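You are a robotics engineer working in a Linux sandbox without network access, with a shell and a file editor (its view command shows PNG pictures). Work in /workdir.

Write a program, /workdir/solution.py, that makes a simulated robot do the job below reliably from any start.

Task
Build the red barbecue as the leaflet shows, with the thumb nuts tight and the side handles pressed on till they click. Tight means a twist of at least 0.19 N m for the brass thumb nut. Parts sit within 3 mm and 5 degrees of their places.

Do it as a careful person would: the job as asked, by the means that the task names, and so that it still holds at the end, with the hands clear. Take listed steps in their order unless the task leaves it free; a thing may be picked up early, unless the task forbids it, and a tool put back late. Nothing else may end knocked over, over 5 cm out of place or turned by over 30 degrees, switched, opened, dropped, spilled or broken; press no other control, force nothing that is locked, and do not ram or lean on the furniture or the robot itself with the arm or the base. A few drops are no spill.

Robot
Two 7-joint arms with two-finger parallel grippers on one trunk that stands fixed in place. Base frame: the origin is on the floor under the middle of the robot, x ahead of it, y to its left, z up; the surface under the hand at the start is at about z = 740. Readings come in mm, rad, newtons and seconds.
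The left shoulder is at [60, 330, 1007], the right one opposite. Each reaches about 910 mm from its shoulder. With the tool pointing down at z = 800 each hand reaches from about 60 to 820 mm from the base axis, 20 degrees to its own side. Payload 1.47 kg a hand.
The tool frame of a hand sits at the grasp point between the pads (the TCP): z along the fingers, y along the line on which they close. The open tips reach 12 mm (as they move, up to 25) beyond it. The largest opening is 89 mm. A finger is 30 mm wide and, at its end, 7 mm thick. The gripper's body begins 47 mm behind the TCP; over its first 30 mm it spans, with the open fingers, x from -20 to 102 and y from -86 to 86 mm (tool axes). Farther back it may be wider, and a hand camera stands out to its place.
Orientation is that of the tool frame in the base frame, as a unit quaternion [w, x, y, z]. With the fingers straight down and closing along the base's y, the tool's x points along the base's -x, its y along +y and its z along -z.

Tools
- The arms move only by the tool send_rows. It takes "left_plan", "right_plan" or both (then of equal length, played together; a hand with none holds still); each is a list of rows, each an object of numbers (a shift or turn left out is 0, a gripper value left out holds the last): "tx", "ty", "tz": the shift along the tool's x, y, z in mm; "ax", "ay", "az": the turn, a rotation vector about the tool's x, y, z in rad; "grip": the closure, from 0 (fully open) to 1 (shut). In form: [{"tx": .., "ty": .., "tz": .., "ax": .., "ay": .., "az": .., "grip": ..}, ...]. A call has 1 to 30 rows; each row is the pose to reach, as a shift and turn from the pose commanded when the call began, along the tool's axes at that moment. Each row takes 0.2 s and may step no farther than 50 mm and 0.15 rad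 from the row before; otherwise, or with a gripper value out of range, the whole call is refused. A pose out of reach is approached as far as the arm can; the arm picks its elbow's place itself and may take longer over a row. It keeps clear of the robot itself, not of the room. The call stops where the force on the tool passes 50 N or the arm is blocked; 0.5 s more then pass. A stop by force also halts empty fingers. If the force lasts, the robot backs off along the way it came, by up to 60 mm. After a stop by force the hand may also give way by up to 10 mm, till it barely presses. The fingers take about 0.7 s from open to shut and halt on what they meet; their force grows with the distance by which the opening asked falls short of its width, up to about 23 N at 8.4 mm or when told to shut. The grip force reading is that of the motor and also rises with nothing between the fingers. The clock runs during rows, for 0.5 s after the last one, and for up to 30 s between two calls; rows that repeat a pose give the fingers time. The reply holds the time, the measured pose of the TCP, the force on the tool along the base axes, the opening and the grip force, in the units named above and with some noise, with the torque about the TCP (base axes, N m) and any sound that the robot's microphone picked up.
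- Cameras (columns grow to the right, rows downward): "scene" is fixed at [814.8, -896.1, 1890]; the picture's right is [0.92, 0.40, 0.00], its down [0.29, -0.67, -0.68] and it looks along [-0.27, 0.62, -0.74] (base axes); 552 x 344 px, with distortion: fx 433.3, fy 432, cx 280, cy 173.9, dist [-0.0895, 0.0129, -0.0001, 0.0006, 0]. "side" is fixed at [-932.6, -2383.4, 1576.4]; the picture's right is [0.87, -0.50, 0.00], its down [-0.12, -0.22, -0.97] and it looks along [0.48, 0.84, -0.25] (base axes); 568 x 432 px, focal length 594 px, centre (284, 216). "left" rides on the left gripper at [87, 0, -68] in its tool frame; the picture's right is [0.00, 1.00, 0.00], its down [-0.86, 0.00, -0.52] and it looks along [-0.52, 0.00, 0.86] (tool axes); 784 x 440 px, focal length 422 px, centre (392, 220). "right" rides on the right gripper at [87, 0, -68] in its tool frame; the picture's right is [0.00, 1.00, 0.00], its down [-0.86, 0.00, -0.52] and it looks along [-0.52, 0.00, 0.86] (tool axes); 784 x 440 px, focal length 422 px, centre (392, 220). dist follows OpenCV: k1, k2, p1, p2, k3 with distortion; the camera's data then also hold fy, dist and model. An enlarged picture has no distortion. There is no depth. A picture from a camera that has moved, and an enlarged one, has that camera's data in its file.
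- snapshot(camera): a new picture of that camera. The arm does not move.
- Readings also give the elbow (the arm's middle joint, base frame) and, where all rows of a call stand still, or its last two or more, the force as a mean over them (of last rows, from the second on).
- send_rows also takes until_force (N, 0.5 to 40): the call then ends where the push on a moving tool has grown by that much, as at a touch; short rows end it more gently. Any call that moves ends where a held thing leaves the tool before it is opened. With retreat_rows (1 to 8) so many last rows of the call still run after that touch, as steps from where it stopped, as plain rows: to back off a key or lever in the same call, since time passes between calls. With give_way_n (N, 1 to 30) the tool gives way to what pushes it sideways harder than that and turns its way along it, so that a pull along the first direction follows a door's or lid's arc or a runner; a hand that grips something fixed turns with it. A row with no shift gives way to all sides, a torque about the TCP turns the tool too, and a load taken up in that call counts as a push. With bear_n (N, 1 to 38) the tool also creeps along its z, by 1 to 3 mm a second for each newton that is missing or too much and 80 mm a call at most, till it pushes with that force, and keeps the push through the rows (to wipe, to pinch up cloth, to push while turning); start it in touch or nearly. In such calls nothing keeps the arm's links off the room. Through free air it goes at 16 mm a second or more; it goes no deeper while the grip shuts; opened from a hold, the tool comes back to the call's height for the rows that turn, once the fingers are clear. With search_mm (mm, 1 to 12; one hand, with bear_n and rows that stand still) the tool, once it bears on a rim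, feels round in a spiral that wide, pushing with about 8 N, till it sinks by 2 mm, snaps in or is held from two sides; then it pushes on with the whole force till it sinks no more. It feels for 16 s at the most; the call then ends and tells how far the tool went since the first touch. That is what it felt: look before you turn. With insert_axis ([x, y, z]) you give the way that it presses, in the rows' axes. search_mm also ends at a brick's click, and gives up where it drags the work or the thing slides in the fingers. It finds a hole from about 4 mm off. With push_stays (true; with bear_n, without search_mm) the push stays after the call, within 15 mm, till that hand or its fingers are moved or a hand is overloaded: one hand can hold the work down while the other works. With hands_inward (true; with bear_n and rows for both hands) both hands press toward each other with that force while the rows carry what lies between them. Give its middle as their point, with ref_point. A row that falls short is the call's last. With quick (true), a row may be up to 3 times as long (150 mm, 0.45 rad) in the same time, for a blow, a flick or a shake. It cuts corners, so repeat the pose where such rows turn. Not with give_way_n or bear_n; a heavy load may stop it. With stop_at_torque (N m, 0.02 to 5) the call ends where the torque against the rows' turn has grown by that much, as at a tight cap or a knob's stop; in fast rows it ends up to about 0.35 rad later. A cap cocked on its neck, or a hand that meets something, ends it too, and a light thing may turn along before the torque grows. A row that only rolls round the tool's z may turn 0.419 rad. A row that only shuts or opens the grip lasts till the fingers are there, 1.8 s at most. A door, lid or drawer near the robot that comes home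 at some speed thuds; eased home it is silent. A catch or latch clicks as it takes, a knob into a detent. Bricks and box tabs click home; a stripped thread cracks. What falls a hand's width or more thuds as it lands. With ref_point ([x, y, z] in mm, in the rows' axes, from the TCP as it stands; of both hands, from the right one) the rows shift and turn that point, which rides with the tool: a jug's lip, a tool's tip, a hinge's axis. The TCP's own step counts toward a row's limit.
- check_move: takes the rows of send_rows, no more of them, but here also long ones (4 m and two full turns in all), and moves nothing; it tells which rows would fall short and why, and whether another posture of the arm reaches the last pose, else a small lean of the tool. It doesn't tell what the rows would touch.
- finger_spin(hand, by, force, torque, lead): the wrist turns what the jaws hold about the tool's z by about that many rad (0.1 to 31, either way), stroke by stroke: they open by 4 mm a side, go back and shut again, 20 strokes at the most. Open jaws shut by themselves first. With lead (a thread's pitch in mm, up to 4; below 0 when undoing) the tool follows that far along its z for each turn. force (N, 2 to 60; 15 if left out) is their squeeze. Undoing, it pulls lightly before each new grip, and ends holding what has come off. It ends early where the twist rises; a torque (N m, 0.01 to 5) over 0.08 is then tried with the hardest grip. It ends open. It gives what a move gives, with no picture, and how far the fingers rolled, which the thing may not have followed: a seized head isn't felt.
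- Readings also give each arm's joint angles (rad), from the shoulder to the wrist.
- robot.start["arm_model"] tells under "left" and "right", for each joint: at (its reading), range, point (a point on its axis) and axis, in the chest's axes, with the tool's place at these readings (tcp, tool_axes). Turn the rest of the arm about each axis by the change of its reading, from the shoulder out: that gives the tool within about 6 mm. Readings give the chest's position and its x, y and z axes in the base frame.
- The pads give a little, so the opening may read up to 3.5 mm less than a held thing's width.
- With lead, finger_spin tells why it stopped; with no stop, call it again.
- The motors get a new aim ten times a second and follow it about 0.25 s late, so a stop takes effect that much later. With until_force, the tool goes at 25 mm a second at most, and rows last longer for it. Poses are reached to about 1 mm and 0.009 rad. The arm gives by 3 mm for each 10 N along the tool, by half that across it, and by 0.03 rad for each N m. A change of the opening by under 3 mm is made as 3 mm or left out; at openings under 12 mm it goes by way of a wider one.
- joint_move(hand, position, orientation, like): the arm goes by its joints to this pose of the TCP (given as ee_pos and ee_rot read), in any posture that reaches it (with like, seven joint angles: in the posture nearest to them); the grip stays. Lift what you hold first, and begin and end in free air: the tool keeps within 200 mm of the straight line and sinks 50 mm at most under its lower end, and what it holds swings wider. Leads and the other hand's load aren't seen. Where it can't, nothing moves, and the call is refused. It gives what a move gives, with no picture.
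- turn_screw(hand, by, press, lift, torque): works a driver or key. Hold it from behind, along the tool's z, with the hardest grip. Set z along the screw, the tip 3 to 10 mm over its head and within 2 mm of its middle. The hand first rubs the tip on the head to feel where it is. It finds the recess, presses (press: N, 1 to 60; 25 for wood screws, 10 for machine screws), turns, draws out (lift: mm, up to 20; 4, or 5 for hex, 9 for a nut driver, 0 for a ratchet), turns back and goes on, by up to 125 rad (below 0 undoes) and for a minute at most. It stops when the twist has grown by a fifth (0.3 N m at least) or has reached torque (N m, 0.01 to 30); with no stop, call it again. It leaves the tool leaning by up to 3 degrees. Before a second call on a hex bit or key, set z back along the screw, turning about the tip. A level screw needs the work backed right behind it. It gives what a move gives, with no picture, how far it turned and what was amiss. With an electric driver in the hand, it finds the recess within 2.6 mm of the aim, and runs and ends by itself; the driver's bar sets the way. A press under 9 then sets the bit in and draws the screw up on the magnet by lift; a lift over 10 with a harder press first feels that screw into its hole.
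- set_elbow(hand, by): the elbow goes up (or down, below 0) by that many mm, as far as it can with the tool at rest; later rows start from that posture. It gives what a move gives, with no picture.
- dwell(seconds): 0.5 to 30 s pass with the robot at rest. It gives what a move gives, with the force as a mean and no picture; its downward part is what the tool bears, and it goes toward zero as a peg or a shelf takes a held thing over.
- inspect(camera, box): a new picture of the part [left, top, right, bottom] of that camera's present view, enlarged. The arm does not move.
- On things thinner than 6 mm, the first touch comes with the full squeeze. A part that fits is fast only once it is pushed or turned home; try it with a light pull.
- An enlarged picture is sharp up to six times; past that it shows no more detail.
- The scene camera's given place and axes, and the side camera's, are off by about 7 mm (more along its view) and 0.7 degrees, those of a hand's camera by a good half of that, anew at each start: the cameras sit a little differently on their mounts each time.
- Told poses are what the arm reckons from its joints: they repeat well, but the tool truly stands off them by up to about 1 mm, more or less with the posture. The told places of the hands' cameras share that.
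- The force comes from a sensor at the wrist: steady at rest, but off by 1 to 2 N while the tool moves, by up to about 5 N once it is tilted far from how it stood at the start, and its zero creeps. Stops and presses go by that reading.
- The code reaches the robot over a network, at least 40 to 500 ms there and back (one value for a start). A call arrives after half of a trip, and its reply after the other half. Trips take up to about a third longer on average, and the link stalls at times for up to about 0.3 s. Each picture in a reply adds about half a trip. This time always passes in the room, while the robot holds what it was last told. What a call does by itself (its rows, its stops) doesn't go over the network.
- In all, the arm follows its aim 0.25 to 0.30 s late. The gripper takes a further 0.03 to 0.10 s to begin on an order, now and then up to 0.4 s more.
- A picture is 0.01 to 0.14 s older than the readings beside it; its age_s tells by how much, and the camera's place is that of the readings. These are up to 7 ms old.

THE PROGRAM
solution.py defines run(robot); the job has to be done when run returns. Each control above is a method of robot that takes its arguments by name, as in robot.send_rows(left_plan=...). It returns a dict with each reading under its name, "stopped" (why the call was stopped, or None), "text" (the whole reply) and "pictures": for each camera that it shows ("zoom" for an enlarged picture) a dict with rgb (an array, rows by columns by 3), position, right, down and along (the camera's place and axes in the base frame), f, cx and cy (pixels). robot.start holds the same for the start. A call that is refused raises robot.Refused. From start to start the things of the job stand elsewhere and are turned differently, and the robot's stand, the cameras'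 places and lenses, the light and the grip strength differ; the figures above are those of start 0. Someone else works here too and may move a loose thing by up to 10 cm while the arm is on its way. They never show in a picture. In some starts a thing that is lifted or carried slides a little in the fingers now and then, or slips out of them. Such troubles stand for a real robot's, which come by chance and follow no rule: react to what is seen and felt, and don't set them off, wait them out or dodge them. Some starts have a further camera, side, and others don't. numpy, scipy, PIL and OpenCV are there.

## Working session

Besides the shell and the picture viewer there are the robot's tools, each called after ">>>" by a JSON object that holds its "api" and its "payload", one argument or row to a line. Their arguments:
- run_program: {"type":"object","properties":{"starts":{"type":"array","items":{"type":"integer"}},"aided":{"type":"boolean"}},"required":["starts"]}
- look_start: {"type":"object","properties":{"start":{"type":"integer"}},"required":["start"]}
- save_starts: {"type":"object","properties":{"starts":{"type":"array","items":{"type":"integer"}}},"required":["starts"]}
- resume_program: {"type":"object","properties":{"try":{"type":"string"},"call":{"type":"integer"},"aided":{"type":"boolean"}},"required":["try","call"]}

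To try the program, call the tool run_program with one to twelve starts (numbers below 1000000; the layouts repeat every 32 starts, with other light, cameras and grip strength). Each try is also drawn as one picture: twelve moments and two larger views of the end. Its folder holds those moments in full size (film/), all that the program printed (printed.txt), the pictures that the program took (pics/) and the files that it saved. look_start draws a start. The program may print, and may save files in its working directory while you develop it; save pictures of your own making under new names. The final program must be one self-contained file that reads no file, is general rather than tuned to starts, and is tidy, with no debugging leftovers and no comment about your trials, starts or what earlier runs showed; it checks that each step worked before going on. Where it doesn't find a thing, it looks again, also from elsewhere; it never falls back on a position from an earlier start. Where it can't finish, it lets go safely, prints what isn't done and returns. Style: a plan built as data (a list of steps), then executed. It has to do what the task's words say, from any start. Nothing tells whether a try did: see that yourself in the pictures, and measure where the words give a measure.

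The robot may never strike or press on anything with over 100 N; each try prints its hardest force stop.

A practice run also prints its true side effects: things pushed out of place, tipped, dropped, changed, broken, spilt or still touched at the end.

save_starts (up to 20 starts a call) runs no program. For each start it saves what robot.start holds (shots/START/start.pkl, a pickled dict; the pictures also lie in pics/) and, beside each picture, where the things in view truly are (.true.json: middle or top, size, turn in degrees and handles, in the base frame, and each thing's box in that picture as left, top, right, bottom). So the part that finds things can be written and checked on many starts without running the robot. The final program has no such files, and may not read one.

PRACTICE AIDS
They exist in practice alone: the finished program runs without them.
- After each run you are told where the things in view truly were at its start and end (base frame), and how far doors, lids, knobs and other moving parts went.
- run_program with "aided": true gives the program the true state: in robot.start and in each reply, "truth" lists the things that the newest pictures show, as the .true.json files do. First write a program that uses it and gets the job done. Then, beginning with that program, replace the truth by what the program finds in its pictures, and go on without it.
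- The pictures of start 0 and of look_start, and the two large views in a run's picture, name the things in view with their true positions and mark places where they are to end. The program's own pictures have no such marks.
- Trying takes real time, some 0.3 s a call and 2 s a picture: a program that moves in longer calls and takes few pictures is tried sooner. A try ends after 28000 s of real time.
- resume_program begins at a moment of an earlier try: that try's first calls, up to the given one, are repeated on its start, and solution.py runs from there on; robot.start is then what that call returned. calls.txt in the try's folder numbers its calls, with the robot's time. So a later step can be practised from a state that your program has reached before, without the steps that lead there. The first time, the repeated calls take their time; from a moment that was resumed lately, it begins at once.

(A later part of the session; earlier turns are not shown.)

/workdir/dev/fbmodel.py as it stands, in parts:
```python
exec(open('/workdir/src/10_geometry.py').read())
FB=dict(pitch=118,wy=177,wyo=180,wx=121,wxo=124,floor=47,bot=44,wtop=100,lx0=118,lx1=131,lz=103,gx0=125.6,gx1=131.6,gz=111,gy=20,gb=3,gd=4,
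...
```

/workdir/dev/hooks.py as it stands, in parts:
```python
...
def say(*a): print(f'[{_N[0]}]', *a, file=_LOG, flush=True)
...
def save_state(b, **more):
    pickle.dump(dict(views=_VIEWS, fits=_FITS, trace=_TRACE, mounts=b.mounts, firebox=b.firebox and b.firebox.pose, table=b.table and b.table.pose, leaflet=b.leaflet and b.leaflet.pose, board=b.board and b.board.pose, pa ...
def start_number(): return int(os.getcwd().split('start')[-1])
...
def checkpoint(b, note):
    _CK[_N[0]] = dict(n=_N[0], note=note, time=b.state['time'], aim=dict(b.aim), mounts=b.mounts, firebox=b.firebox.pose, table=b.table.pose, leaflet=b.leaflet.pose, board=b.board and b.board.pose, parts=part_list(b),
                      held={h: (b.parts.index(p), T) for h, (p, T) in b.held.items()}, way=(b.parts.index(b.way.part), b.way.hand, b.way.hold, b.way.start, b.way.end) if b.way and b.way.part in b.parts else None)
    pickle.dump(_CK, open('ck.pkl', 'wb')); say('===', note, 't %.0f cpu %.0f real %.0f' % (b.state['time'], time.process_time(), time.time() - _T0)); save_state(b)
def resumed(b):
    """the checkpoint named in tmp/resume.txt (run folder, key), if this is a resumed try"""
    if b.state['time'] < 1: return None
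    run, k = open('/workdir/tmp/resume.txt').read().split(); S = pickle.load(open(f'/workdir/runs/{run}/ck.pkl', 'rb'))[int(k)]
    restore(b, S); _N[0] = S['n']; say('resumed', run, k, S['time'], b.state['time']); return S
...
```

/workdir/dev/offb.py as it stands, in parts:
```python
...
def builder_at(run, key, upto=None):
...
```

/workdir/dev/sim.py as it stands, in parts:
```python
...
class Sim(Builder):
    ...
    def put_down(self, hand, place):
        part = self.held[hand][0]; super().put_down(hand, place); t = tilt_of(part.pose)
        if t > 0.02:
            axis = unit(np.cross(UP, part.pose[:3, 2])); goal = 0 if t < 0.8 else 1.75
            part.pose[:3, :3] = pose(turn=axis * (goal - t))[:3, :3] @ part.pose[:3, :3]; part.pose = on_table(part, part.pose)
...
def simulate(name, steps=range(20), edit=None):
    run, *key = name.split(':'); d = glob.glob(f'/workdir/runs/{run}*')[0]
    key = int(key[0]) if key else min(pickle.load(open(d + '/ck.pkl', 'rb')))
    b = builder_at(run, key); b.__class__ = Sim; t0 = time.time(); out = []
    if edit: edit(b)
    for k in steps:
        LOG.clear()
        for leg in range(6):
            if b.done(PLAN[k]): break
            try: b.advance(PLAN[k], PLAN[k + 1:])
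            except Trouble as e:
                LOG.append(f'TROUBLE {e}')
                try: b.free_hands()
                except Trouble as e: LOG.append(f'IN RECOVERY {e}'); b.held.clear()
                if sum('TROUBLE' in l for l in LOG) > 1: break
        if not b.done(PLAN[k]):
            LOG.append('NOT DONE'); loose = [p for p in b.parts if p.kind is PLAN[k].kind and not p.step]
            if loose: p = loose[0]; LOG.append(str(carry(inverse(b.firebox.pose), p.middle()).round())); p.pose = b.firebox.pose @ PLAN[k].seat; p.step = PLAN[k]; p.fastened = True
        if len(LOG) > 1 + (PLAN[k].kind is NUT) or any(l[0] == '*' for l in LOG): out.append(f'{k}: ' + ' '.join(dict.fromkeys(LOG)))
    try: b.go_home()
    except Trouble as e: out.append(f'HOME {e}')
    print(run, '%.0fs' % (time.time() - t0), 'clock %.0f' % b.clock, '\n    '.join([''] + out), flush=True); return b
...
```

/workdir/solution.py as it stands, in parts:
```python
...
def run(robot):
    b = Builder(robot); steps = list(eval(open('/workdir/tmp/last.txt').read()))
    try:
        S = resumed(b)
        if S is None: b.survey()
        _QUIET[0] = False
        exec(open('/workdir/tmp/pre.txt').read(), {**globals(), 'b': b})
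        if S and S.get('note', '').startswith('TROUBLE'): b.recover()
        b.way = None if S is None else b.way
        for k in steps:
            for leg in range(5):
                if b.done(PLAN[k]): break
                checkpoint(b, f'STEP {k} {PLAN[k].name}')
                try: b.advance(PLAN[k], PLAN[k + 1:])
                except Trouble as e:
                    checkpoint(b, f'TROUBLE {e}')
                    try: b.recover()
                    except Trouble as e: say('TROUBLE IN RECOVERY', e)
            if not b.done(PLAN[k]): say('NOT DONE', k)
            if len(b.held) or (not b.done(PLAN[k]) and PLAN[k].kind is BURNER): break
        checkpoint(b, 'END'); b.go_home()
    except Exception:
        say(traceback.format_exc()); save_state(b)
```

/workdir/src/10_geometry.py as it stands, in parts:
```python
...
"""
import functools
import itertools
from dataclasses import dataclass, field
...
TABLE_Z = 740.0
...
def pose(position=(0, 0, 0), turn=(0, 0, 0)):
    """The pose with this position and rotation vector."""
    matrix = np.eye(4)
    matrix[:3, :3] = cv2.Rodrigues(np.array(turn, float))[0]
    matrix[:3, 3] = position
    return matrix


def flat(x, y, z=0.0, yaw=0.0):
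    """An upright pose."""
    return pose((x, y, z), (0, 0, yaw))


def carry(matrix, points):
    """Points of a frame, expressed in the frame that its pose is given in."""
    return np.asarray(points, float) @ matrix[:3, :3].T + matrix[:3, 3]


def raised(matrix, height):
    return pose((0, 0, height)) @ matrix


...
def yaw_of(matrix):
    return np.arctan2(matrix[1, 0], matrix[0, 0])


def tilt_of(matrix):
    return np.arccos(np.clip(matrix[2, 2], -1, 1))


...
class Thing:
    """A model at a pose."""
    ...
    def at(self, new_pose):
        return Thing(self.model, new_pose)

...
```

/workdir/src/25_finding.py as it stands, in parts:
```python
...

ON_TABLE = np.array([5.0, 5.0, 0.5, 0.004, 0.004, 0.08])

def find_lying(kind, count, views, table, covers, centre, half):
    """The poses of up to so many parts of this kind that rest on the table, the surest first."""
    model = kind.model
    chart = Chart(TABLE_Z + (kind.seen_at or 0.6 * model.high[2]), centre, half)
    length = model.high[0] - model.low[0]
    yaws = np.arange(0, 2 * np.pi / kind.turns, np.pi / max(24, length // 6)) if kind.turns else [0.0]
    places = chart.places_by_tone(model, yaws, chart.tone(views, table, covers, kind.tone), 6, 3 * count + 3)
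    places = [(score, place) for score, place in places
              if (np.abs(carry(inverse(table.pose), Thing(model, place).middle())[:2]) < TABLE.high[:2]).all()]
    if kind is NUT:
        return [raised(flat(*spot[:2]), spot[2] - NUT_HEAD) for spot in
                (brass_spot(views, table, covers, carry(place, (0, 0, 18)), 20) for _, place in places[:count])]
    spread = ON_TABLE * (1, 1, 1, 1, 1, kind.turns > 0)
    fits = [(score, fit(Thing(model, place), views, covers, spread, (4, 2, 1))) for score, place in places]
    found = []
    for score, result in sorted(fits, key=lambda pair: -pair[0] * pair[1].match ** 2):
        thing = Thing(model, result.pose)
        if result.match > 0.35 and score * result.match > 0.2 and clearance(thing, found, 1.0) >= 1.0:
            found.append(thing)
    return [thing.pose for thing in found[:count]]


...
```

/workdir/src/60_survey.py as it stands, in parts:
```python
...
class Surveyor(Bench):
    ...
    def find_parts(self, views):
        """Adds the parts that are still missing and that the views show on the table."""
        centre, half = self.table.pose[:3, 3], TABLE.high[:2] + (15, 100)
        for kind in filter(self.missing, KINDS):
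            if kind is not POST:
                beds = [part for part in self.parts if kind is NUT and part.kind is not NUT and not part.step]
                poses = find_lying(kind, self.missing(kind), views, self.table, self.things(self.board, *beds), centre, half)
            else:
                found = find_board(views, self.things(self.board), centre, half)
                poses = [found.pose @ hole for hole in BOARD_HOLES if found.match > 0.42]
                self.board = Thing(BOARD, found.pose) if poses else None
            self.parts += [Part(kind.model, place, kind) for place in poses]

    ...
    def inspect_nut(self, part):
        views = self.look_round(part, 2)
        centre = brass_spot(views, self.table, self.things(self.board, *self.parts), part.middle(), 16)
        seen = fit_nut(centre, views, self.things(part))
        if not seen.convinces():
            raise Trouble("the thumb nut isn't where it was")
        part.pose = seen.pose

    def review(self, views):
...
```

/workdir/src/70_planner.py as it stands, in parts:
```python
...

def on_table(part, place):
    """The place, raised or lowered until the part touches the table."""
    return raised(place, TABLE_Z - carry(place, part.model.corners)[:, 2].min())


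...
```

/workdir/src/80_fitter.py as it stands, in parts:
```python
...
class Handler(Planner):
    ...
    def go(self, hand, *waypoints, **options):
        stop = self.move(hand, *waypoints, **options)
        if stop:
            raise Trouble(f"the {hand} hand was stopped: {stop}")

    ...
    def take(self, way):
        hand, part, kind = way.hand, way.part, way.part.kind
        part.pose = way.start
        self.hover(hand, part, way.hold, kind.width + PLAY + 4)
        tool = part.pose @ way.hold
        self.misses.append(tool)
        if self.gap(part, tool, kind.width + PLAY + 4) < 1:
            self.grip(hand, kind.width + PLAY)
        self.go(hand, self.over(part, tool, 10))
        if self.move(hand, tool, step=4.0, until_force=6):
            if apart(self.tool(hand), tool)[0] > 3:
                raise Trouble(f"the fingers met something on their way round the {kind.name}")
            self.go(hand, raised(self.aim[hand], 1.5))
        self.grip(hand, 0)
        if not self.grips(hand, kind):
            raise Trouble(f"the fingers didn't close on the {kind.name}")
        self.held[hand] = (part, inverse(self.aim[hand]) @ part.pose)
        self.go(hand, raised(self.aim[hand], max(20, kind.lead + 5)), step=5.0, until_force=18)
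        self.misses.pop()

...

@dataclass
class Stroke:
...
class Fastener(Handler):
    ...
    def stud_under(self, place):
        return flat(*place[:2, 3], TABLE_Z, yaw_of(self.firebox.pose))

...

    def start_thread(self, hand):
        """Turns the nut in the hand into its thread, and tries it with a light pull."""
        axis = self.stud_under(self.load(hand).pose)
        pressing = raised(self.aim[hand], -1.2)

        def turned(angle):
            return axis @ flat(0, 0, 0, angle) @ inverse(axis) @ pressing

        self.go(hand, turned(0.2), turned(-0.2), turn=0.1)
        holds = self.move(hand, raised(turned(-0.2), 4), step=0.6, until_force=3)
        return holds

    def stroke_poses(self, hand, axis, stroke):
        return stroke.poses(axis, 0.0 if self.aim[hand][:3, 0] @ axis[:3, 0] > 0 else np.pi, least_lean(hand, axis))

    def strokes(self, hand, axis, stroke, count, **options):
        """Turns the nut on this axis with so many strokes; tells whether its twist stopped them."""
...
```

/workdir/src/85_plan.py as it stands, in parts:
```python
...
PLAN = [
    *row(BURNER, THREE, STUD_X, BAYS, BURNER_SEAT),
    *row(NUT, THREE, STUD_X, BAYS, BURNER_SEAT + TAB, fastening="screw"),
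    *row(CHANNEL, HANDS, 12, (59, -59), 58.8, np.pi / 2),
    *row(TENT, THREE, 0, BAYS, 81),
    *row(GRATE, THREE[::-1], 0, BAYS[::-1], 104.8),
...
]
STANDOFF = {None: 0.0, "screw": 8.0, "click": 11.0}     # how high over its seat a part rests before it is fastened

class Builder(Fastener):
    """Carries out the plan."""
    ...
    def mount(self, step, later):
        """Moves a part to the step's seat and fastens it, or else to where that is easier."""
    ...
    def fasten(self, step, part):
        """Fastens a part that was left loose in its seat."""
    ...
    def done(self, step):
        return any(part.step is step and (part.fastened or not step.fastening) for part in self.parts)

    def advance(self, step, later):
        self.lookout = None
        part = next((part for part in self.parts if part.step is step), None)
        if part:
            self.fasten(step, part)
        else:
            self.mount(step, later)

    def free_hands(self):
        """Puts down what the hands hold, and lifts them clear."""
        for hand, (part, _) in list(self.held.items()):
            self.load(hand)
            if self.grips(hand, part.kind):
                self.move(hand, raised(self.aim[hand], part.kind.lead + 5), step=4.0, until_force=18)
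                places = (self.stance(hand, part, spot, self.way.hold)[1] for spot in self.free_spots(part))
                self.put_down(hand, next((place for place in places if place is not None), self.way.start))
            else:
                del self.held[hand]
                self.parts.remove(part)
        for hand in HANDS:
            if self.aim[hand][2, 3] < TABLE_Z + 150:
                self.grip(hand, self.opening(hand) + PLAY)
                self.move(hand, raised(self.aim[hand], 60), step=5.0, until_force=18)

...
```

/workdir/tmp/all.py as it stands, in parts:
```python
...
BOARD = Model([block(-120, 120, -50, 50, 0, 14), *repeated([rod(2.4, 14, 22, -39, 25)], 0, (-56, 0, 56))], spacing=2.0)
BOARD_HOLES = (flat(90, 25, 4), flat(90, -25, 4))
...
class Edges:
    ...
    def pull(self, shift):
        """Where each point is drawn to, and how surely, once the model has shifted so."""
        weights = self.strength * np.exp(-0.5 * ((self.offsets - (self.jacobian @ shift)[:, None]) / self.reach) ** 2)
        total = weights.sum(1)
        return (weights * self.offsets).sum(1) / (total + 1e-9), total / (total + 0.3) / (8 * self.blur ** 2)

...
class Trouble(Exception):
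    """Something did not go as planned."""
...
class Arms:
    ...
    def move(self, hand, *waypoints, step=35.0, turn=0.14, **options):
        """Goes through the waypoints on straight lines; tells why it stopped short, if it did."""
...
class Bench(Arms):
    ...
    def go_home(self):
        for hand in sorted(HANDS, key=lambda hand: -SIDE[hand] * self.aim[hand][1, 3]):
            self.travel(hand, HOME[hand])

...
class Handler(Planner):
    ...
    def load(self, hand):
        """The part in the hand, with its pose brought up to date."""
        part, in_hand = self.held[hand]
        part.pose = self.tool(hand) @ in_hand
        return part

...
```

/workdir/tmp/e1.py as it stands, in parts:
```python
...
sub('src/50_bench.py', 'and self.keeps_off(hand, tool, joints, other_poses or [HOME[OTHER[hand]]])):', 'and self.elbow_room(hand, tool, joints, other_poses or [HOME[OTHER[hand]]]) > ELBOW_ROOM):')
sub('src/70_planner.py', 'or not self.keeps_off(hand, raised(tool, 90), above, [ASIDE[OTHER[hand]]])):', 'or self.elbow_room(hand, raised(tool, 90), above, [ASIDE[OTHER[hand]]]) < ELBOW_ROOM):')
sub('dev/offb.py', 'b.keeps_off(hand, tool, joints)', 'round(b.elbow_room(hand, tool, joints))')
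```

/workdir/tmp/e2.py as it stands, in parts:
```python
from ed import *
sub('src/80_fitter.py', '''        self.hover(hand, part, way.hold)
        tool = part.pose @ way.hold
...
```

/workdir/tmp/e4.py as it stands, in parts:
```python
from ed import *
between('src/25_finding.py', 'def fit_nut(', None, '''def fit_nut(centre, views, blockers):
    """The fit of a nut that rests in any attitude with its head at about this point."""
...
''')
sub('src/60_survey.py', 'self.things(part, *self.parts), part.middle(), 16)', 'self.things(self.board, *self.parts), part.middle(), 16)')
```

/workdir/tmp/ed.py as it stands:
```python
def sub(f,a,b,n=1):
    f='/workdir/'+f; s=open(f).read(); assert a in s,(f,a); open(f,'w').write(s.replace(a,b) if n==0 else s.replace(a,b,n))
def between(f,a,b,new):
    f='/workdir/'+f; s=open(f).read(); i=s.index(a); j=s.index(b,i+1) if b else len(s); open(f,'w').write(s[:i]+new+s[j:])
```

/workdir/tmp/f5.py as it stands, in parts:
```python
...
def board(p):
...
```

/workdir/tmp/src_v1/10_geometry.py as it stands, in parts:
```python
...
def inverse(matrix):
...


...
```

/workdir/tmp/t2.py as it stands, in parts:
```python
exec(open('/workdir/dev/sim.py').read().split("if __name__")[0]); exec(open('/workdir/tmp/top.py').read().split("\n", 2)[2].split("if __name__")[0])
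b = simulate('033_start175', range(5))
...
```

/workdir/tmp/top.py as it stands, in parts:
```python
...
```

```bash
cd /workdir; python3 - <<'EOF'
import pickle, glob, numpy as np
for d in sorted(glob.glob('runs/03[23]*/state.pkl')):
    T = pickle.load(open(d, 'rb'))['trace']
    shut = [r['left_grasp_force'] for n, c, k, r in T if r.get('left_gripper_width', 9) < 0.5]
    held = [r[h + '_grasp_force'] for n, c, k, r in T for h in ('left', 'right') if r.get(h + '_gripper_width', 0) > 10 and r[h + '_grasp_force'] > 15]
    tq = [(n, [round(abs(r[h + '_ft_torque'][2]), 2) for h in ('left', 'right')]) for n, c, k, r in T if 'stop_at_torque' in k and r['stopped']]
    print(d[5:17], 'shut %.1f' % np.median(shut), 'held', np.round(np.median(held), 1) if held else '', [(n, max(t)) for n, t in tq])
EOF
grep -h "torque" runs/032_start130/dev.txt | head -3 | cut -c1-400
```

```text
032_start130 shut 22.3 held 27.9 [(193, 0.15), (196, 0.16), (253, 0.02), (256, 0.23), (318, 0.19), (321, 0.16)]
032_start131 shut 22.4 held 27.8 [(189, 0.13), (192, 0.12), (271, 0.15), (274, 0.12), (332, 0.01), (335, 0.13)]
032_start133 shut 20.7 held 27.9 [(189, 0.21), (192, 0.2), (250, 0.21), (253, 0.07), (313, 0.12), (316, 0.12)]
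032_start135 shut 22.1 held 27.9 [(240, 0.15), (243, 0.1), (306, 0.1), (309, 0.08), (368, 0.14), (371, 0.13)]
033_start164 shut 22.6 held  []
033_start168 shut 20.1 held  []
033_start169 shut 19.5 held  []
033_start170 shut 18.5 held  []
033_start171 shut 20.2 held  []
033_start173 shut 22.1 held  []
033_start174 shut 21.9 held  []
033_start175 shut 21.9 held  []
033_start176 shut 22.0 held  []
033_start178 shut 20.1 held  []
[193] send_rows stopped: stopped in row 20 (left hand): the torque grew by the amount asked |  ('T', [-0.07, -0.01, -0.15], array([-0.1,  1. ,  0.3]), 24.0)
[196] send_rows stopped: stopped in row 3 (left hand): the torque grew by the amount asked |  ('T', [-0.03, 0.01, -0.16], array([-0.1,  0.3,  0.3]), 24.0)
[253] send_rows stopped: stopped in row 22 (right hand): the torque grew by the amount asked |  ('T', [0.01, 0.03, -0.02], array([ 0.1, -0.1, -0.3]), 29.1)
```

```bash
cd /workdir/tmp; cat > e5.py <<'EOF'
from ed import *
between('src/80_fitter.py', '    def start_thread(', '    def stroke_poses', '''    def start_thread(self, hand):
        """Turns the nut in the hand into its thread, until it holds against a light pull."""
        axis = self.stud_under(self.load(hand).pose)
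        pressing = raised(self.aim[hand], -1.2)

        def turned(angle):
            return axis @ flat(0, 0, 0, angle) @ inverse(axis) @ pressing

        for angle in (0.2, 0.3, 0.3):
            self.go(hand, turned(angle), turned(-angle), step=2.0, turn=0.1)
            if self.move(hand, raised(turned(-angle), 6), step=0.6, until_force=3):
                return
            self.go(hand, raised(turned(angle), 6))
        raise Trouble("the thumb nut doesn't take the thread")

''')
between('src/85_plan.py', '    def advance(', '    def free_hands', '''    def advance(self, step):
        self.lookout = None
        part = next((part for part in self.parts if part.step is step), None)
        if part:
            self.fasten(step, part)
        else:
            self.mount(step, self.open_steps()[1:])

    def open_steps(self):
        return [step for step in PLAN if not self.done(step)]

''')
open('/workdir/src/85_plan.py', 'a').write('''
    def persist(self, action, *arguments):
        """Does something and, after any trouble, gets ready to go on."""
        try:
            action(*arguments)
        except Trouble as trouble:
            print(f"Trying again, because {trouble}.")
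            for _ in range(2):
                with contextlib.suppress(Trouble):
                    return self.recover()
            self.recover()

    def build(self):
        self.survey()
        tries = collections.Counter()
        while self.open_steps():
            step = self.open_steps()[0]
            tries[step] += 1
            if tries[step] > MOST_TRIES:
                raise Trouble(f"the {step.name} wasn't fitted in {MOST_TRIES} tries")
            self.persist(self.advance, step)

    def withdraw(self):
        with contextlib.suppress(Trouble):
            self.free_hands()
        with contextlib.suppress(Trouble):
            self.go_home()


def run(robot):
    builder = Builder(robot)
    try:
        builder.build()
    except Trouble as trouble:
        print(f"Stopping, because {trouble}.")
    builder.withdraw()
    undone = [step.name for step in builder.open_steps()]
    print(f"Not done: {', '.join(undone)}." if undone else "The barbecue is built.")
''')
sub('src/85_plan.py', 'STANDOFF = {', 'MOST_TRIES = 10\nSTANDOFF = {')
sub('src/10_geometry.py', 'import functools\n', 'import collections\nimport contextlib\nimport functools\n')
# lying parts keep their height
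between('src/70_planner.py', 'def on_table(', '@dataclass', '')
sub('src/25_finding.py', 'ON_TABLE = np.array', '''def on_table(thing, place):
    """The place, raised or lowered until the thing touches the table."""
    return raised(place, TABLE_Z - carry(place, thing.model.corners)[:, 2].min())


def settled(thing):
    """The thing's pose; if that nearly stands on the table, the one that does."""
    standing = flat(*thing.pose[:2, 3], TABLE_Z, yaw_of(thing.pose))
    return standing if tilt_of(thing.pose) < 0.04 and abs(thing.pose[2, 3] - TABLE_Z) < 4 else thing.pose


ON_TABLE = np.array''')
sub('src/25_finding.py', 'return [thing.pose for thing in found[:count]]', 'return [settled(thing) for thing in found[:count]]')
sub('src/60_survey.py', '''                poses = [found.pose @ hole for hole in BOARD_HOLES if found.match > 0.42]
                self.board = Thing(BOARD, found.pose) if poses else None
''', '''                self.board = Thing(BOARD, settled(Thing(BOARD, found.pose))) if found.match > 0.42 else None
                poses = [self.board.pose @ hole for hole in BOARD_HOLES if self.board]
''')
sub('src/60_survey.py', '''                    part.pose = seen.pose
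                else:''', '''                    part.pose = settled(part.at(seen.pose))
                else:''')
sub('src/80_fitter.py', '        part.pose = way.start\n', '        part.pose = way.start\n')
sub('dev/sim.py', 'b.advance(PLAN[k], PLAN[k + 1:])', 'b.advance(PLAN[k])')
sub('dev/sim.py', 'goal = 0 if t < 0.8 else 1.75', 'goal = 0 if t < 0.8 else np.pi / 2')
EOF
python3 e5.py; cat > ../dev/x_run.py <<'EOF'

_CFG = {}; exec(open('/workdir/tmp/cfg.py').read(), _CFG)
_survey, _advance, _recover, _withdraw, _run = Builder.survey, Builder.advance, Builder.recover, Builder.withdraw, run
def survey(b):
    S = resumed(b)
    if S is None: _survey(b)
    _QUIET[0] = False
    for k in _CFG['skip'](start_number()): _SKIP.add(PLAN[k])
    exec(open('/workdir/tmp/pre.txt').read(), {**globals(), 'b': b})
    if S and S.get('note', '').startswith('TROUBLE'): b.recover()
_SKIP = set(); _done = Builder.done
def advance(b, step):
    checkpoint(b, f'STEP {PLAN.index(step)} {step.name}')
    try: _advance(b, step)
    except Trouble as e: checkpoint(b, f'TROUBLE {e}'); raise
def recover(b):
    try: _recover(b)
    except Trouble as e: say('TROUBLE IN RECOVERY', e); raise
def withdraw(b):
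    if b.table: checkpoint(b, 'END')
    _withdraw(b); save_state(b)
Builder.survey, Builder.advance, Builder.recover, Builder.withdraw = survey, advance, recover, withdraw
Builder.done = lambda b, step: step in _SKIP or _done(b, step)
def print(*a): say('PRINT', *a)
def run(robot):
    try: _run(robot)
    except Exception: say(traceback.format_exc())
    import resource; say('memory', resource.getrusage(0).ru_maxrss // 1024)
EOF
cd ..; echo "skip = lambda s: []" > tmp/cfg.py; : > tmp/pre.txt; ./build.sh dev/x_run.py; python3 dev/sim.py 033_start175 | cut -c1-200
cat > tmp/sum.sh <<'EOF'
#!/bin/bash
# sum.sh RUN : troubles and ends of a batch
cd /workdir; for d in runs/$1*; do echo "## $d $(grep -h 'END\|memory' $d/dev.txt | sed 's/=== //' | tr '\n' ' ')"
awk '/=== STEP/{step=$4} /TROUBLE|PRINT (Stop|Not)|Traceback|Error|HALT|DRAG|review lost \[\(|missing \[\(/{print step": "$0}' $d/dev.txt | sed 's/stopped in row/row/; s/; the commanded pose.*//; s/np.float64//g; s/array//g; s/  */ /g; s/=== TROUBLE/T/; s/ t [0-9]* cpu.*//; s/arm was stopped on its way//' | cut -c1-${2:-150} | head -${3:-25}; done
EOF
chmod +x tmp/sum.sh
```

```text
033_start175 54s clock 829 
    3: *r2.2/-0.0 via [225.   3. 740.] l0.3/0.0
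    5: *r2.8/1.2 via [ 394. -226.  756.] TROUBLE no hand can take a thumb nut to its place NOT DONE [-165. -299.   12.]
    19: *l0.4/-0.0 drag [-21. -21.] l0.2/-0.0
```

>>> {"api": "run_program", "payload": {
  "starts": [170,204,209,211,212,213,214,215,216,217],
  "aided": true
}}

```text
start 170: the program crashed; ended at 77 s after 42 calls; force stops 0; side effects: none; picture: runs/034_start170/film.png
truly, at the start (base frame, mm): red firebox middle [514.0, 176.0, 796.0], turned -95.0 degrees; short burner tube middle [388.0, -110.0, 749.0], turned -98.0 degrees; short heat tent middle [530.0, -290.0, 750.0], turned 5.0 degrees; narrow iron grate middle [377.0, 517.0, 746.0], turned -94.0 degrees; short burner tube middle [357.0, -181.0, 749.0], turned -95.0 degrees; short heat tent middle [615.0, -261.0, 750.0], turned 0.0 degrees; narrow iron grate middle [330.0, 686.0, 746.0], turned -93.0 degrees; short burner tube middle [321.0, -242.0, 749.0], turned -85.0 degrees; short heat tent middle [783.0, -307.0, 750.0], turned -79.0 degrees; narrow iron grate middle [583.0, 590.0, 746.0], turned 2.0 degrees; flame channel middle [272.0, 422.0, 747.0], turned 9.0 degrees; rack post middle [439.0, -307.0, 806.0], turned -90.0 degrees; flame channel middle [201.0, -156.0, 747.0], turned 104.0 degrees; rack post middle [439.0, -357.0, 806.0], turned -90.0 degrees; warming rack middle [262.0, 171.0, 748.0], turned -82.0 degrees; grease cup middle [715.0, -152.0, 761.0], turned 48.0 degrees
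truly, at the end (base frame, mm): red firebox middle [514.0, 176.0, 796.0], turned -95.0 degrees; short burner tube middle [388.0, -110.0, 749.0], turned -98.0 degrees; short heat tent middle [530.0, -290.0, 750.0], turned 5.0 degrees; narrow iron grate middle [377.0, 517.0, 746.0], turned -94.0 degrees; short burner tube middle [357.0, -181.0, 749.0], turned -95.0 degrees; short heat tent middle [615.0, -261.0, 750.0], turned 0.0 degrees; narrow iron grate middle [330.0, 686.0, 746.0], turned -93.0 degrees; short burner tube middle [321.0, -242.0, 749.0], turned -85.0 degrees; short heat tent middle [783.0, -307.0, 750.0], turned -79.0 degrees; narrow iron grate middle [583.0, 590.0, 746.0], turned 2.0 degrees; flame channel middle [272.0, 422.0, 747.0], turned 9.0 degrees; rack post middle [439.0, -307.0, 806.0], turned -90.0 degrees; flame channel middle [201.0, -156.0, 747.0], turned 104.0 degrees; rack post middle [439.0, -357.0, 806.0], turned -90.0 degrees; warming rack middle [262.0, 171.0, 748.0], turned -82.0 degrees; grease cup middle [715.0, -152.0, 761.0], turned 48.0 degrees
Traceback (most recent call last):
  File "solution.py", line 2202, in run
    try: _run(robot)
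         ~~~~^^^^^^^
  File "solution.py", line 2089, in run
    builder.build()
    ~~~~~~~~~~~~~^^
  File "solution.py", line 2070, in build
    self.survey()
    ~~~~~~~~~~~^^
  File "solution.py", line 2182, in survey
    if S is None: _survey(b)
                  ~~~~~~~^^^
  File "solution.py", line 1365, in survey
    self.find_parts(views)
    ~~~~~~~~~~~~~~~^^^^^^^
  File "solution.py", line 2151, in new
    r = old(self, *a, **k); after(self, r, *a, **k); return r
                            ~~~~~^^^^^^^^^^^^^^^^^^
  File "solution.py", line 2172, in <lambda>
    wrap_method(Surveyor, 'find_parts', lambda b, r, *a: say('missing', [(k.name, b.missing(k)) for k in KINDS if b.missing(k)]))
                                                         ~~~^^^^^^^^^^^^^^^^^^^^^^^^^^^^^^^^^^^^^^^^^^^^^^^^^^^^^^^^^^^^^^^^^^^^
  File "solution.py", line 2101, in say
    def say(*a): print(f'[{_N[0]}]', *a, file=_LOG, flush=True)
                 ~~~~~^^^^^^^^^^^^^^^^^^^^^^^^^^^^^^^^^^^^^^^^^
TypeError: print() got an unexpected keyword argument 'file'

During handling of the above exception, another exception occurred:

Traceback (most recent call last):
  File "solution.py", line 2203, in run
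    except Exception: say(traceback.format_exc())
                      ~~~^^^^^^^^^^^^^^^^^^^^^^^^
  File "solution.py", line 2101, in say
    def say(*a): print(f'[{_N[0]}]', *a, file=_LOG, flush=True)
                 ~~~~~^^^^^^^^^^^^^^^^^^^^^^^^^^^^^^^^^^^^^^^^^
TypeError: print() got an unexpected keyword argument 'file'

start 204: the program crashed; ended at 86 s after 43 calls; force stops 0; side effects: none; picture: runs/034_start204/film.png
truly, at the start (base frame, mm): red firebox middle [547.0, 80.0, 796.0], turned -91.0 degrees; short burner tube middle [336.0, -217.0, 749.0], turned -82.0 degrees; short heat tent middle [524.0, -414.0, 750.0], turned 179.0 degrees; narrow iron grate middle [368.0, 409.0, 746.0], turned -93.0 degrees; short burner tube middle [346.0, -278.0, 749.0], turned -90.0 degrees; short heat tent middle [615.0, -361.0, 750.0], turned 0.0 degrees; narrow iron grate middle [339.0, 554.0, 746.0], turned -87.0 degrees; short burner tube middle [340.0, -336.0, 749.0], turned -89.0 degrees; short heat tent middle [756.0, -486.0, 750.0], turned -29.0 degrees; narrow iron grate middle [579.0, 469.0, 746.0], turned 0.0 degrees; flame channel middle [344.0, 270.0, 747.0], turned 94.0 degrees; rack post middle [439.0, -407.0, 806.0], turned -90.0 degrees; flame channel middle [260.0, -149.0, 747.0], turned 18.0 degrees; rack post middle [439.0, -457.0, 806.0], turned -90.0 degrees; warming rack middle [241.0, 112.0, 748.0], turned -91.0 degrees; grease cup middle [701.0, -269.0, 761.0], turned 108.0 degrees
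truly, at the end (base frame, mm): red firebox middle [547.0, 80.0, 796.0], turned -91.0 degrees; short burner tube middle [336.0, -217.0, 749.0], turned -82.0 degrees; short heat tent middle [524.0, -414.0, 750.0], turned 179.0 degrees; narrow iron grate middle [368.0, 409.0, 746.0], turned -93.0 degrees; short burner tube middle [346.0, -278.0, 749.0], turned -90.0 degrees; short heat tent middle [615.0, -361.0, 750.0], turned 0.0 degrees; narrow iron grate middle [339.0, 554.0, 746.0], turned -87.0 degrees; short burner tube middle [340.0, -336.0, 749.0], turned -89.0 degrees; short heat tent middle [756.0, -486.0, 750.0], turned -29.0 degrees; narrow iron grate middle [579.0, 469.0, 746.0], turned 0.0 degrees; flame channel middle [344.0, 270.0, 747.0], turned 94.0 degrees; rack post middle [439.0, -407.0, 806.0], turned -90.0 degrees; flame channel middle [260.0, -149.0, 747.0], turned 18.0 degrees; rack post middle [439.0, -457.0, 806.0], turned -90.0 degrees; warming rack middle [241.0, 112.0, 748.0], turned -91.0 degrees; grease cup middle [701.0, -269.0, 761.0], turned 108.0 degrees
Traceback (most recent call last):
  File "solution.py", line 2202, in run
    try: _run(robot)
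         ~~~~^^^^^^^
  File "solution.py", line 2089, in run
    builder.build()
    ~~~~~~~~~~~~~^^
  File "solution.py", line 2070, in build
    self.survey()
    ~~~~~~~~~~~^^
  File "solution.py", line 2182, in survey
    if S is None: _survey(b)
                  ~~~~~~~^^^
  File "solution.py", line 1365, in survey
    self.find_parts(views)
    ~~~~~~~~~~~~~~~^^^^^^^
  File "solution.py", line 2151, in new
    r = old(self, *a, **k); after(self, r, *a, **k); return r
                            ~~~~~^^^^^^^^^^^^^^^^^^
  File "solution.py", line 2172, in <lambda>
    wrap_method(Surveyor, 'find_parts', lambda b, r, *a: say('missing', [(k.name, b.missing(k)) for k in KINDS if b.missing(k)]))
                                                         ~~~^^^^^^^^^^^^^^^^^^^^^^^^^^^^^^^^^^^^^^^^^^^^^^^^^^^^^^^^^^^^^^^^^^^^
  File "solution.py", line 2101, in say
    def say(*a): print(f'[{_N[0]}]', *a, file=_LOG, flush=True)
                 ~~~~~^^^^^^^^^^^^^^^^^^^^^^^^^^^^^^^^^^^^^^^^^
TypeError: print() got an unexpected keyword argument 'file'

During handling of the above exception, another exception occurred:

Traceback (most recent call last):
  File "solution.py", line 2203, in run
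    except Exception: say(traceback.format_exc())
                      ~~~^^^^^^^^^^^^^^^^^^^^^^^^
  File "solution.py", line 2101, in say
    def say(*a): print(f'[{_N[0]}]', *a, file=_LOG, flush=True)
                 ~~~~~^^^^^^^^^^^^^^^^^^^^^^^^^^^^^^^^^^^^^^^^^
TypeError: print() got an unexpected keyword argument 'file'

start 209: the program crashed; ended at 83 s after 43 calls; force stops 0; side effects: none; picture: runs/034_start209/film.png
truly, at the start (base frame, mm): red firebox middle [510.0, 144.0, 796.0], turned -88.0 degrees; short burner tube middle [547.0, -146.0, 749.0], turned -88.0 degrees; short heat tent middle [539.0, -298.0, 750.0], turned 2.0 degrees; narrow iron grate middle [353.0, 457.0, 746.0], turned -92.0 degrees; short burner tube middle [309.0, -144.0, 749.0], turned -81.0 degrees; short heat tent middle [622.0, -305.0, 750.0], turned 0.0 degrees; narrow iron grate middle [342.0, 642.0, 746.0], turned -91.0 degrees; short burner tube middle [379.0, -235.0, 749.0], turned -83.0 degrees; short heat tent middle [726.0, -412.0, 750.0], turned -11.0 degrees; narrow iron grate middle [579.0, 519.0, 746.0], turned 0.0 degrees; flame channel middle [277.0, 364.0, 747.0], turned -14.0 degrees; rack post middle [446.0, -368.0, 806.0], turned -94.0 degrees; flame channel middle [236.0, 157.0, 747.0], turned 87.0 degrees; rack post middle [443.0, -417.0, 806.0], turned -94.0 degrees; warming rack middle [300.0, 122.0, 748.0], turned 93.0 degrees; grease cup middle [835.0, -260.0, 761.0], turned 105.0 degrees
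truly, at the end (base frame, mm): red firebox middle [510.0, 144.0, 796.0], turned -88.0 degrees; short burner tube middle [547.0, -146.0, 749.0], turned -88.0 degrees; short heat tent middle [539.0, -298.0, 750.0], turned 2.0 degrees; narrow iron grate middle [353.0, 457.0, 746.0], turned -92.0 degrees; short burner tube middle [309.0, -144.0, 749.0], turned -81.0 degrees; short heat tent middle [622.0, -305.0, 750.0], turned 0.0 degrees; narrow iron grate middle [342.0, 642.0, 746.0], turned -91.0 degrees; short burner tube middle [379.0, -235.0, 749.0], turned -83.0 degrees; short heat tent middle [726.0, -412.0, 750.0], turned -11.0 degrees; narrow iron grate middle [579.0, 519.0, 746.0], turned 0.0 degrees; flame channel middle [277.0, 364.0, 747.0], turned -14.0 degrees; rack post middle [446.0, -368.0, 806.0], turned -94.0 degrees; flame channel middle [236.0, 157.0, 747.0], turned 87.0 degrees; rack post middle [443.0, -417.0, 806.0], turned -94.0 degrees; warming rack middle [300.0, 122.0, 748.0], turned 93.0 degrees; grease cup middle [835.0, -260.0, 761.0], turned 105.0 degrees
Traceback (most recent call last):
  File "solution.py", line 2202, in run
    try: _run(robot)
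         ~~~~^^^^^^^
  File "solution.py", line 2089, in run
    builder.build()
    ~~~~~~~~~~~~~^^
  File "solution.py", line 2070, in build
    self.survey()
    ~~~~~~~~~~~^^
  File "solution.py", line 2182, in survey
    if S is None: _survey(b)
                  ~~~~~~~^^^
  File "solution.py", line 1365, in survey
    self.find_parts(views)
    ~~~~~~~~~~~~~~~^^^^^^^
  File "solution.py", line 2151, in new
    r = old(self, *a, **k); after(self, r, *a, **k); return r
                            ~~~~~^^^^^^^^^^^^^^^^^^
  File "solution.py", line 2172, in <lambda>
    wrap_method(Surveyor, 'find_parts', lambda b, r, *a: say('missing', [(k.name, b.missing(k)) for k in KINDS if b.missing(k)]))
                                                         ~~~^^^^^^^^^^^^^^^^^^^^^^^^^^^^^^^^^^^^^^^^^^^^^^^^^^^^^^^^^^^^^^^^^^^^
  File "solution.py", line 2101, in say
    def say(*a): print(f'[{_N[0]}]', *a, file=_LOG, flush=True)
                 ~~~~~^^^^^^^^^^^^^^^^^^^^^^^^^^^^^^^^^^^^^^^^^
TypeError: print() got an unexpected keyword argument 'file'

During handling of the above exception, another exception occurred:

Traceback (most recent call last):
  File "solution.py", line 2203, in run
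    except Exception: say(traceback.format_exc())
                      ~~~^^^^^^^^^^^^^^^^^^^^^^^^
  File "solution.py", line 2101, in say
    def say(*a): print(f'[{_N[0]}]', *a, file=_LOG, flush=True)
                 ~~~~~^^^^^^^^^^^^^^^^^^^^^^^^^^^^^^^^^^^^^^^^^
TypeError: print() got an unexpected keyword argument 'file'

start 211: the program crashed; ended at 77 s after 47 calls; force stops 0; side effects: none; picture: runs/034_start211/film.png
truly, at the start (base frame, mm): red firebox middle [627.0, -13.0, 796.0], turned -87.0 degrees; short burner tube middle [461.0, -317.0, 749.0], turned -87.0 degrees; short heat tent middle [639.0, -579.0, 750.0], turned 178.0 degrees; narrow iron grate middle [466.0, 306.0, 746.0], turned -91.0 degrees; short burner tube middle [470.0, -375.0, 749.0], turned -90.0 degrees; short heat tent middle [734.0, -386.0, 750.0], turned 9.0 degrees; narrow iron grate middle [475.0, 470.0, 746.0], turned -88.0 degrees; short burner tube middle [417.0, -440.0, 749.0], turned -89.0 degrees; short heat tent middle [888.0, -427.0, 750.0], turned 4.0 degrees; narrow iron grate middle [679.0, 369.0, 746.0], turned 0.0 degrees; flame channel middle [395.0, 210.0, 747.0], turned 4.0 degrees; rack post middle [539.0, -507.0, 806.0], turned -90.0 degrees; flame channel middle [369.0, -258.0, 747.0], turned -3.0 degrees; rack post middle [539.0, -557.0, 806.0], turned -90.0 degrees; warming rack middle [371.0, -18.0, 748.0], turned -89.0 degrees; grease cup middle [622.0, -337.0, 761.0], turned -2.0 degrees
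truly, at the end (base frame, mm): red firebox middle [627.0, -13.0, 796.0], turned -87.0 degrees; short burner tube middle [461.0, -317.0, 749.0], turned -87.0 degrees; short heat tent middle [639.0, -579.0, 750.0], turned 178.0 degrees; narrow iron grate middle [466.0, 306.0, 746.0], turned -91.0 degrees; short burner tube middle [470.0, -375.0, 749.0], turned -90.0 degrees; short heat tent middle [734.0, -386.0, 750.0], turned 9.0 degrees; narrow iron grate middle [475.0, 470.0, 746.0], turned -88.0 degrees; short burner tube middle [417.0, -440.0, 749.0], turned -89.0 degrees; short heat tent middle [888.0, -427.0, 750.0], turned 4.0 degrees; narrow iron grate middle [679.0, 369.0, 746.0], turned 0.0 degrees; flame channel middle [395.0, 210.0, 747.0], turned 4.0 degrees; rack post middle [539.0, -507.0, 806.0], turned -90.0 degrees; flame channel middle [369.0, -258.0, 747.0], turned -3.0 degrees; rack post middle [539.0, -557.0, 806.0], turned -90.0 degrees; warming rack middle [371.0, -18.0, 748.0], turned -89.0 degrees; grease cup middle [622.0, -337.0, 761.0], turned -2.0 degrees
Traceback (most recent call last):
  File "solution.py", line 2202, in run
    try: _run(robot)
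         ~~~~^^^^^^^
  File "solution.py", line 2089, in run
    builder.build()
    ~~~~~~~~~~~~~^^
  File "solution.py", line 2070, in build
    self.survey()
    ~~~~~~~~~~~^^
  File "solution.py", line 2182, in survey
    if S is None: _survey(b)
                  ~~~~~~~^^^
  File "solution.py", line 1365, in survey
    self.find_parts(views)
    ~~~~~~~~~~~~~~~^^^^^^^
  File "solution.py", line 2151, in new
    r = old(self, *a, **k); after(self, r, *a, **k); return r
                            ~~~~~^^^^^^^^^^^^^^^^^^
  File "solution.py", line 2172, in <lambda>
    wrap_method(Surveyor, 'find_parts', lambda b, r, *a: say('missing', [(k.name, b.missing(k)) for k in KINDS if b.missing(k)]))
                                                         ~~~^^^^^^^^^^^^^^^^^^^^^^^^^^^^^^^^^^^^^^^^^^^^^^^^^^^^^^^^^^^^^^^^^^^^
  File "solution.py", line 2101, in say
    def say(*a): print(f'[{_N[0]}]', *a, file=_LOG, flush=True)
                 ~~~~~^^^^^^^^^^^^^^^^^^^^^^^^^^^^^^^^^^^^^^^^^
TypeError: print() got an unexpected keyword argument 'file'

During handling of the above exception, another exception occurred:

Traceback (most recent call last):
  File "solution.py", line 2203, in run
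    except Exception: say(traceback.format_exc())
                      ~~~^^^^^^^^^^^^^^^^^^^^^^^^
  File "solution.py", line 2101, in say
    def say(*a): print(f'[{_N[0]}]', *a, file=_LOG, flush=True)
                 ~~~~~^^^^^^^^^^^^^^^^^^^^^^^^^^^^^^^^^^^^^^^^^
TypeError: print() got an unexpected keyword argument 'file'

start 212: the program crashed; ended at 86 s after 46 calls; force stops 0; side effects: none; picture: runs/034_start212/film.png
truly, at the start (base frame, mm): red firebox middle [504.0, 215.0, 796.0], turned -90.0 degrees; short burner tube middle [340.0, -66.0, 749.0], turned -91.0 degrees; short heat tent middle [508.0, -213.0, 750.0], turned -3.0 degrees; narrow iron grate middle [417.0, 544.0, 746.0], turned -92.0 degrees; short burner tube middle [336.0, -124.0, 749.0], turned -84.0 degrees; short heat tent middle [608.0, -245.0, 750.0], turned 0.0 degrees; narrow iron grate middle [422.0, 692.0, 746.0], turned -84.0 degrees; short burner tube middle [340.0, -186.0, 749.0], turned -89.0 degrees; short heat tent middle [782.0, -222.0, 750.0], turned 106.0 degrees; narrow iron grate middle [769.0, 608.0, 746.0], turned -49.0 degrees; flame channel middle [255.0, 402.0, 747.0], turned -11.0 degrees; rack post middle [426.0, -244.0, 806.0], turned -89.0 degrees; flame channel middle [323.0, 201.0, 747.0], turned 107.0 degrees; rack post middle [427.0, -294.0, 806.0], turned -89.0 degrees; warming rack middle [257.0, 169.0, 748.0], turned -90.0 degrees; grease cup middle [734.0, -77.0, 761.0], turned -12.0 degrees
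truly, at the end (base frame, mm): red firebox middle [504.0, 215.0, 796.0], turned -90.0 degrees; short burner tube middle [340.0, -66.0, 749.0], turned -91.0 degrees; short heat tent middle [508.0, -213.0, 750.0], turned -3.0 degrees; narrow iron grate middle [417.0, 544.0, 746.0], turned -92.0 degrees; short burner tube middle [336.0, -124.0, 749.0], turned -84.0 degrees; short heat tent middle [608.0, -245.0, 750.0], turned 0.0 degrees; narrow iron grate middle [422.0, 692.0, 746.0], turned -84.0 degrees; short burner tube middle [340.0, -186.0, 749.0], turned -89.0 degrees; short heat tent middle [782.0, -222.0, 750.0], turned 106.0 degrees; narrow iron grate middle [769.0, 608.0, 746.0], turned -49.0 degrees; flame channel middle [255.0, 402.0, 747.0], turned -11.0 degrees; rack post middle [426.0, -244.0, 806.0], turned -89.0 degrees; flame channel middle [323.0, 201.0, 747.0], turned 107.0 degrees; rack post middle [427.0, -294.0, 806.0], turned -89.0 degrees; warming rack middle [257.0, 169.0, 748.0], turned -90.0 degrees; grease cup middle [734.0, -77.0, 761.0], turned -12.0 degrees
Traceback (most recent call last):
  File "solution.py", line 2202, in run
    try: _run(robot)
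         ~~~~^^^^^^^
  File "solution.py", line 2089, in run
    builder.build()
    ~~~~~~~~~~~~~^^
  File "solution.py", line 2070, in build
    self.survey()
    ~~~~~~~~~~~^^
  File "solution.py", line 2182, in survey
    if S is None: _survey(b)
                  ~~~~~~~^^^
  File "solution.py", line 1365, in survey
    self.find_parts(views)
    ~~~~~~~~~~~~~~~^^^^^^^
  File "solution.py", line 2151, in new
    r = old(self, *a, **k); after(self, r, *a, **k); return r
                            ~~~~~^^^^^^^^^^^^^^^^^^
  File "solution.py", line 2172, in <lambda>
    wrap_method(Surveyor, 'find_parts', lambda b, r, *a: say('missing', [(k.name, b.missing(k)) for k in KINDS if b.missing(k)]))
                                                         ~~~^^^^^^^^^^^^^^^^^^^^^^^^^^^^^^^^^^^^^^^^^^^^^^^^^^^^^^^^^^^^^^^^^^^^
  File "solution.py", line 2101, in say
    def say(*a): print(f'[{_N[0]}]', *a, file=_LOG, flush=True)
                 ~~~~~^^^^^^^^^^^^^^^^^^^^^^^^^^^^^^^^^^^^^^^^^
TypeError: print() got an unexpected keyword argument 'file'

During handling of the above exception, another exception occurred:

Traceback (most recent call last):
  File "solution.py", line 2203, in run
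    except Exception: say(traceback.format_exc())
                      ~~~^^^^^^^^^^^^^^^^^^^^^^^^
  File "solution.py", line 2101, in say
    def say(*a): print(f'[{_N[0]}]', *a, file=_LOG, flush=True)
                 ~~~~~^^^^^^^^^^^^^^^^^^^^^^^^^^^^^^^^^^^^^^^^^
TypeError: print() got an unexpected keyword argument 'file'

start 213: the program crashed; ended at 88 s after 44 calls; force stops 0; side effects: none; picture: runs/034_start213/film.png
truly, at the start (base frame, mm): red firebox middle [604.0, 65.0, 796.0], turned -90.0 degrees; short burner tube middle [428.0, -206.0, 749.0], turned -84.0 degrees; short heat tent middle [625.0, -387.0, 750.0], turned 0.0 degrees; narrow iron grate middle [446.0, 414.0, 746.0], turned -83.0 degrees; short burner tube middle [458.0, -272.0, 749.0], turned -93.0 degrees; short heat tent middle [735.0, -375.0, 750.0], turned 2.0 degrees; narrow iron grate middle [451.0, 569.0, 746.0], turned -90.0 degrees; short burner tube middle [429.0, -331.0, 749.0], turned -89.0 degrees; short heat tent middle [917.0, -259.0, 750.0], turned -138.0 degrees; narrow iron grate middle [713.0, 448.0, 746.0], turned 7.0 degrees; flame channel middle [390.0, 275.0, 747.0], turned -91.0 degrees; rack post middle [532.0, -404.0, 806.0], turned -92.0 degrees; flame channel middle [402.0, 34.0, 747.0], turned -76.0 degrees; rack post middle [531.0, -454.0, 806.0], turned -92.0 degrees; warming rack middle [333.0, 107.0, 748.0], turned -90.0 degrees; grease cup middle [736.0, -204.0, 761.0], turned -109.0 degrees
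truly, at the end (base frame, mm): red firebox middle [604.0, 65.0, 796.0], turned -90.0 degrees; short burner tube middle [428.0, -206.0, 749.0], turned -84.0 degrees; short heat tent middle [625.0, -387.0, 750.0], turned 0.0 degrees; narrow iron grate middle [446.0, 414.0, 746.0], turned -83.0 degrees; short burner tube middle [458.0, -272.0, 749.0], turned -93.0 degrees; short heat tent middle [735.0, -375.0, 750.0], turned 2.0 degrees; narrow iron grate middle [451.0, 569.0, 746.0], turned -90.0 degrees; short burner tube middle [429.0, -331.0, 749.0], turned -89.0 degrees; short heat tent middle [917.0, -259.0, 750.0], turned -138.0 degrees; narrow iron grate middle [713.0, 448.0, 746.0], turned 7.0 degrees; flame channel middle [390.0, 275.0, 747.0], turned -91.0 degrees; rack post middle [532.0, -404.0, 806.0], turned -92.0 degrees; flame channel middle [402.0, 34.0, 747.0], turned -76.0 degrees; rack post middle [531.0, -454.0, 806.0], turned -92.0 degrees; warming rack middle [333.0, 107.0, 748.0], turned -90.0 degrees; grease cup middle [736.0, -204.0, 761.0], turned -109.0 degrees
Traceback (most recent call last):
  File "solution.py", line 2202, in run
    try: _run(robot)
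         ~~~~^^^^^^^
  File "solution.py", line 2089, in run
    builder.build()
    ~~~~~~~~~~~~~^^
  File "solution.py", line 2070, in build
    self.survey()
    ~~~~~~~~~~~^^
  File "solution.py", line 2182, in survey
    if S is None: _survey(b)
                  ~~~~~~~^^^
  File "solution.py", line 1365, in survey
    self.find_parts(views)
    ~~~~~~~~~~~~~~~^^^^^^^
  File "solution.py", line 2151, in new
    r = old(self, *a, **k); after(self, r, *a, **k); return r
                            ~~~~~^^^^^^^^^^^^^^^^^^
  File "solution.py", line 2172, in <lambda>
    wrap_method(Surveyor, 'find_parts', lambda b, r, *a: say('missing', [(k.name, b.missing(k)) for k in KINDS if b.missing(k)]))
                                                         ~~~^^^^^^^^^^^^^^^^^^^^^^^^^^^^^^^^^^^^^^^^^^^^^^^^^^^^^^^^^^^^^^^^^^^^
  File "solution.py", line 2101, in say
    def say(*a): print(f'[{_N[0]}]', *a, file=_LOG, flush=True)
                 ~~~~~^^^^^^^^^^^^^^^^^^^^^^^^^^^^^^^^^^^^^^^^^
TypeError: print() got an unexpected keyword argument 'file'

During handling of the above exception, another exception occurred:

Traceback (most recent call last):
  File "solution.py", line 2203, in run
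    except Exception: say(traceback.format_exc())
                      ~~~^^^^^^^^^^^^^^^^^^^^^^^^
  File "solution.py", line 2101, in say
    def say(*a): print(f'[{_N[0]}]', *a, file=_LOG, flush=True)
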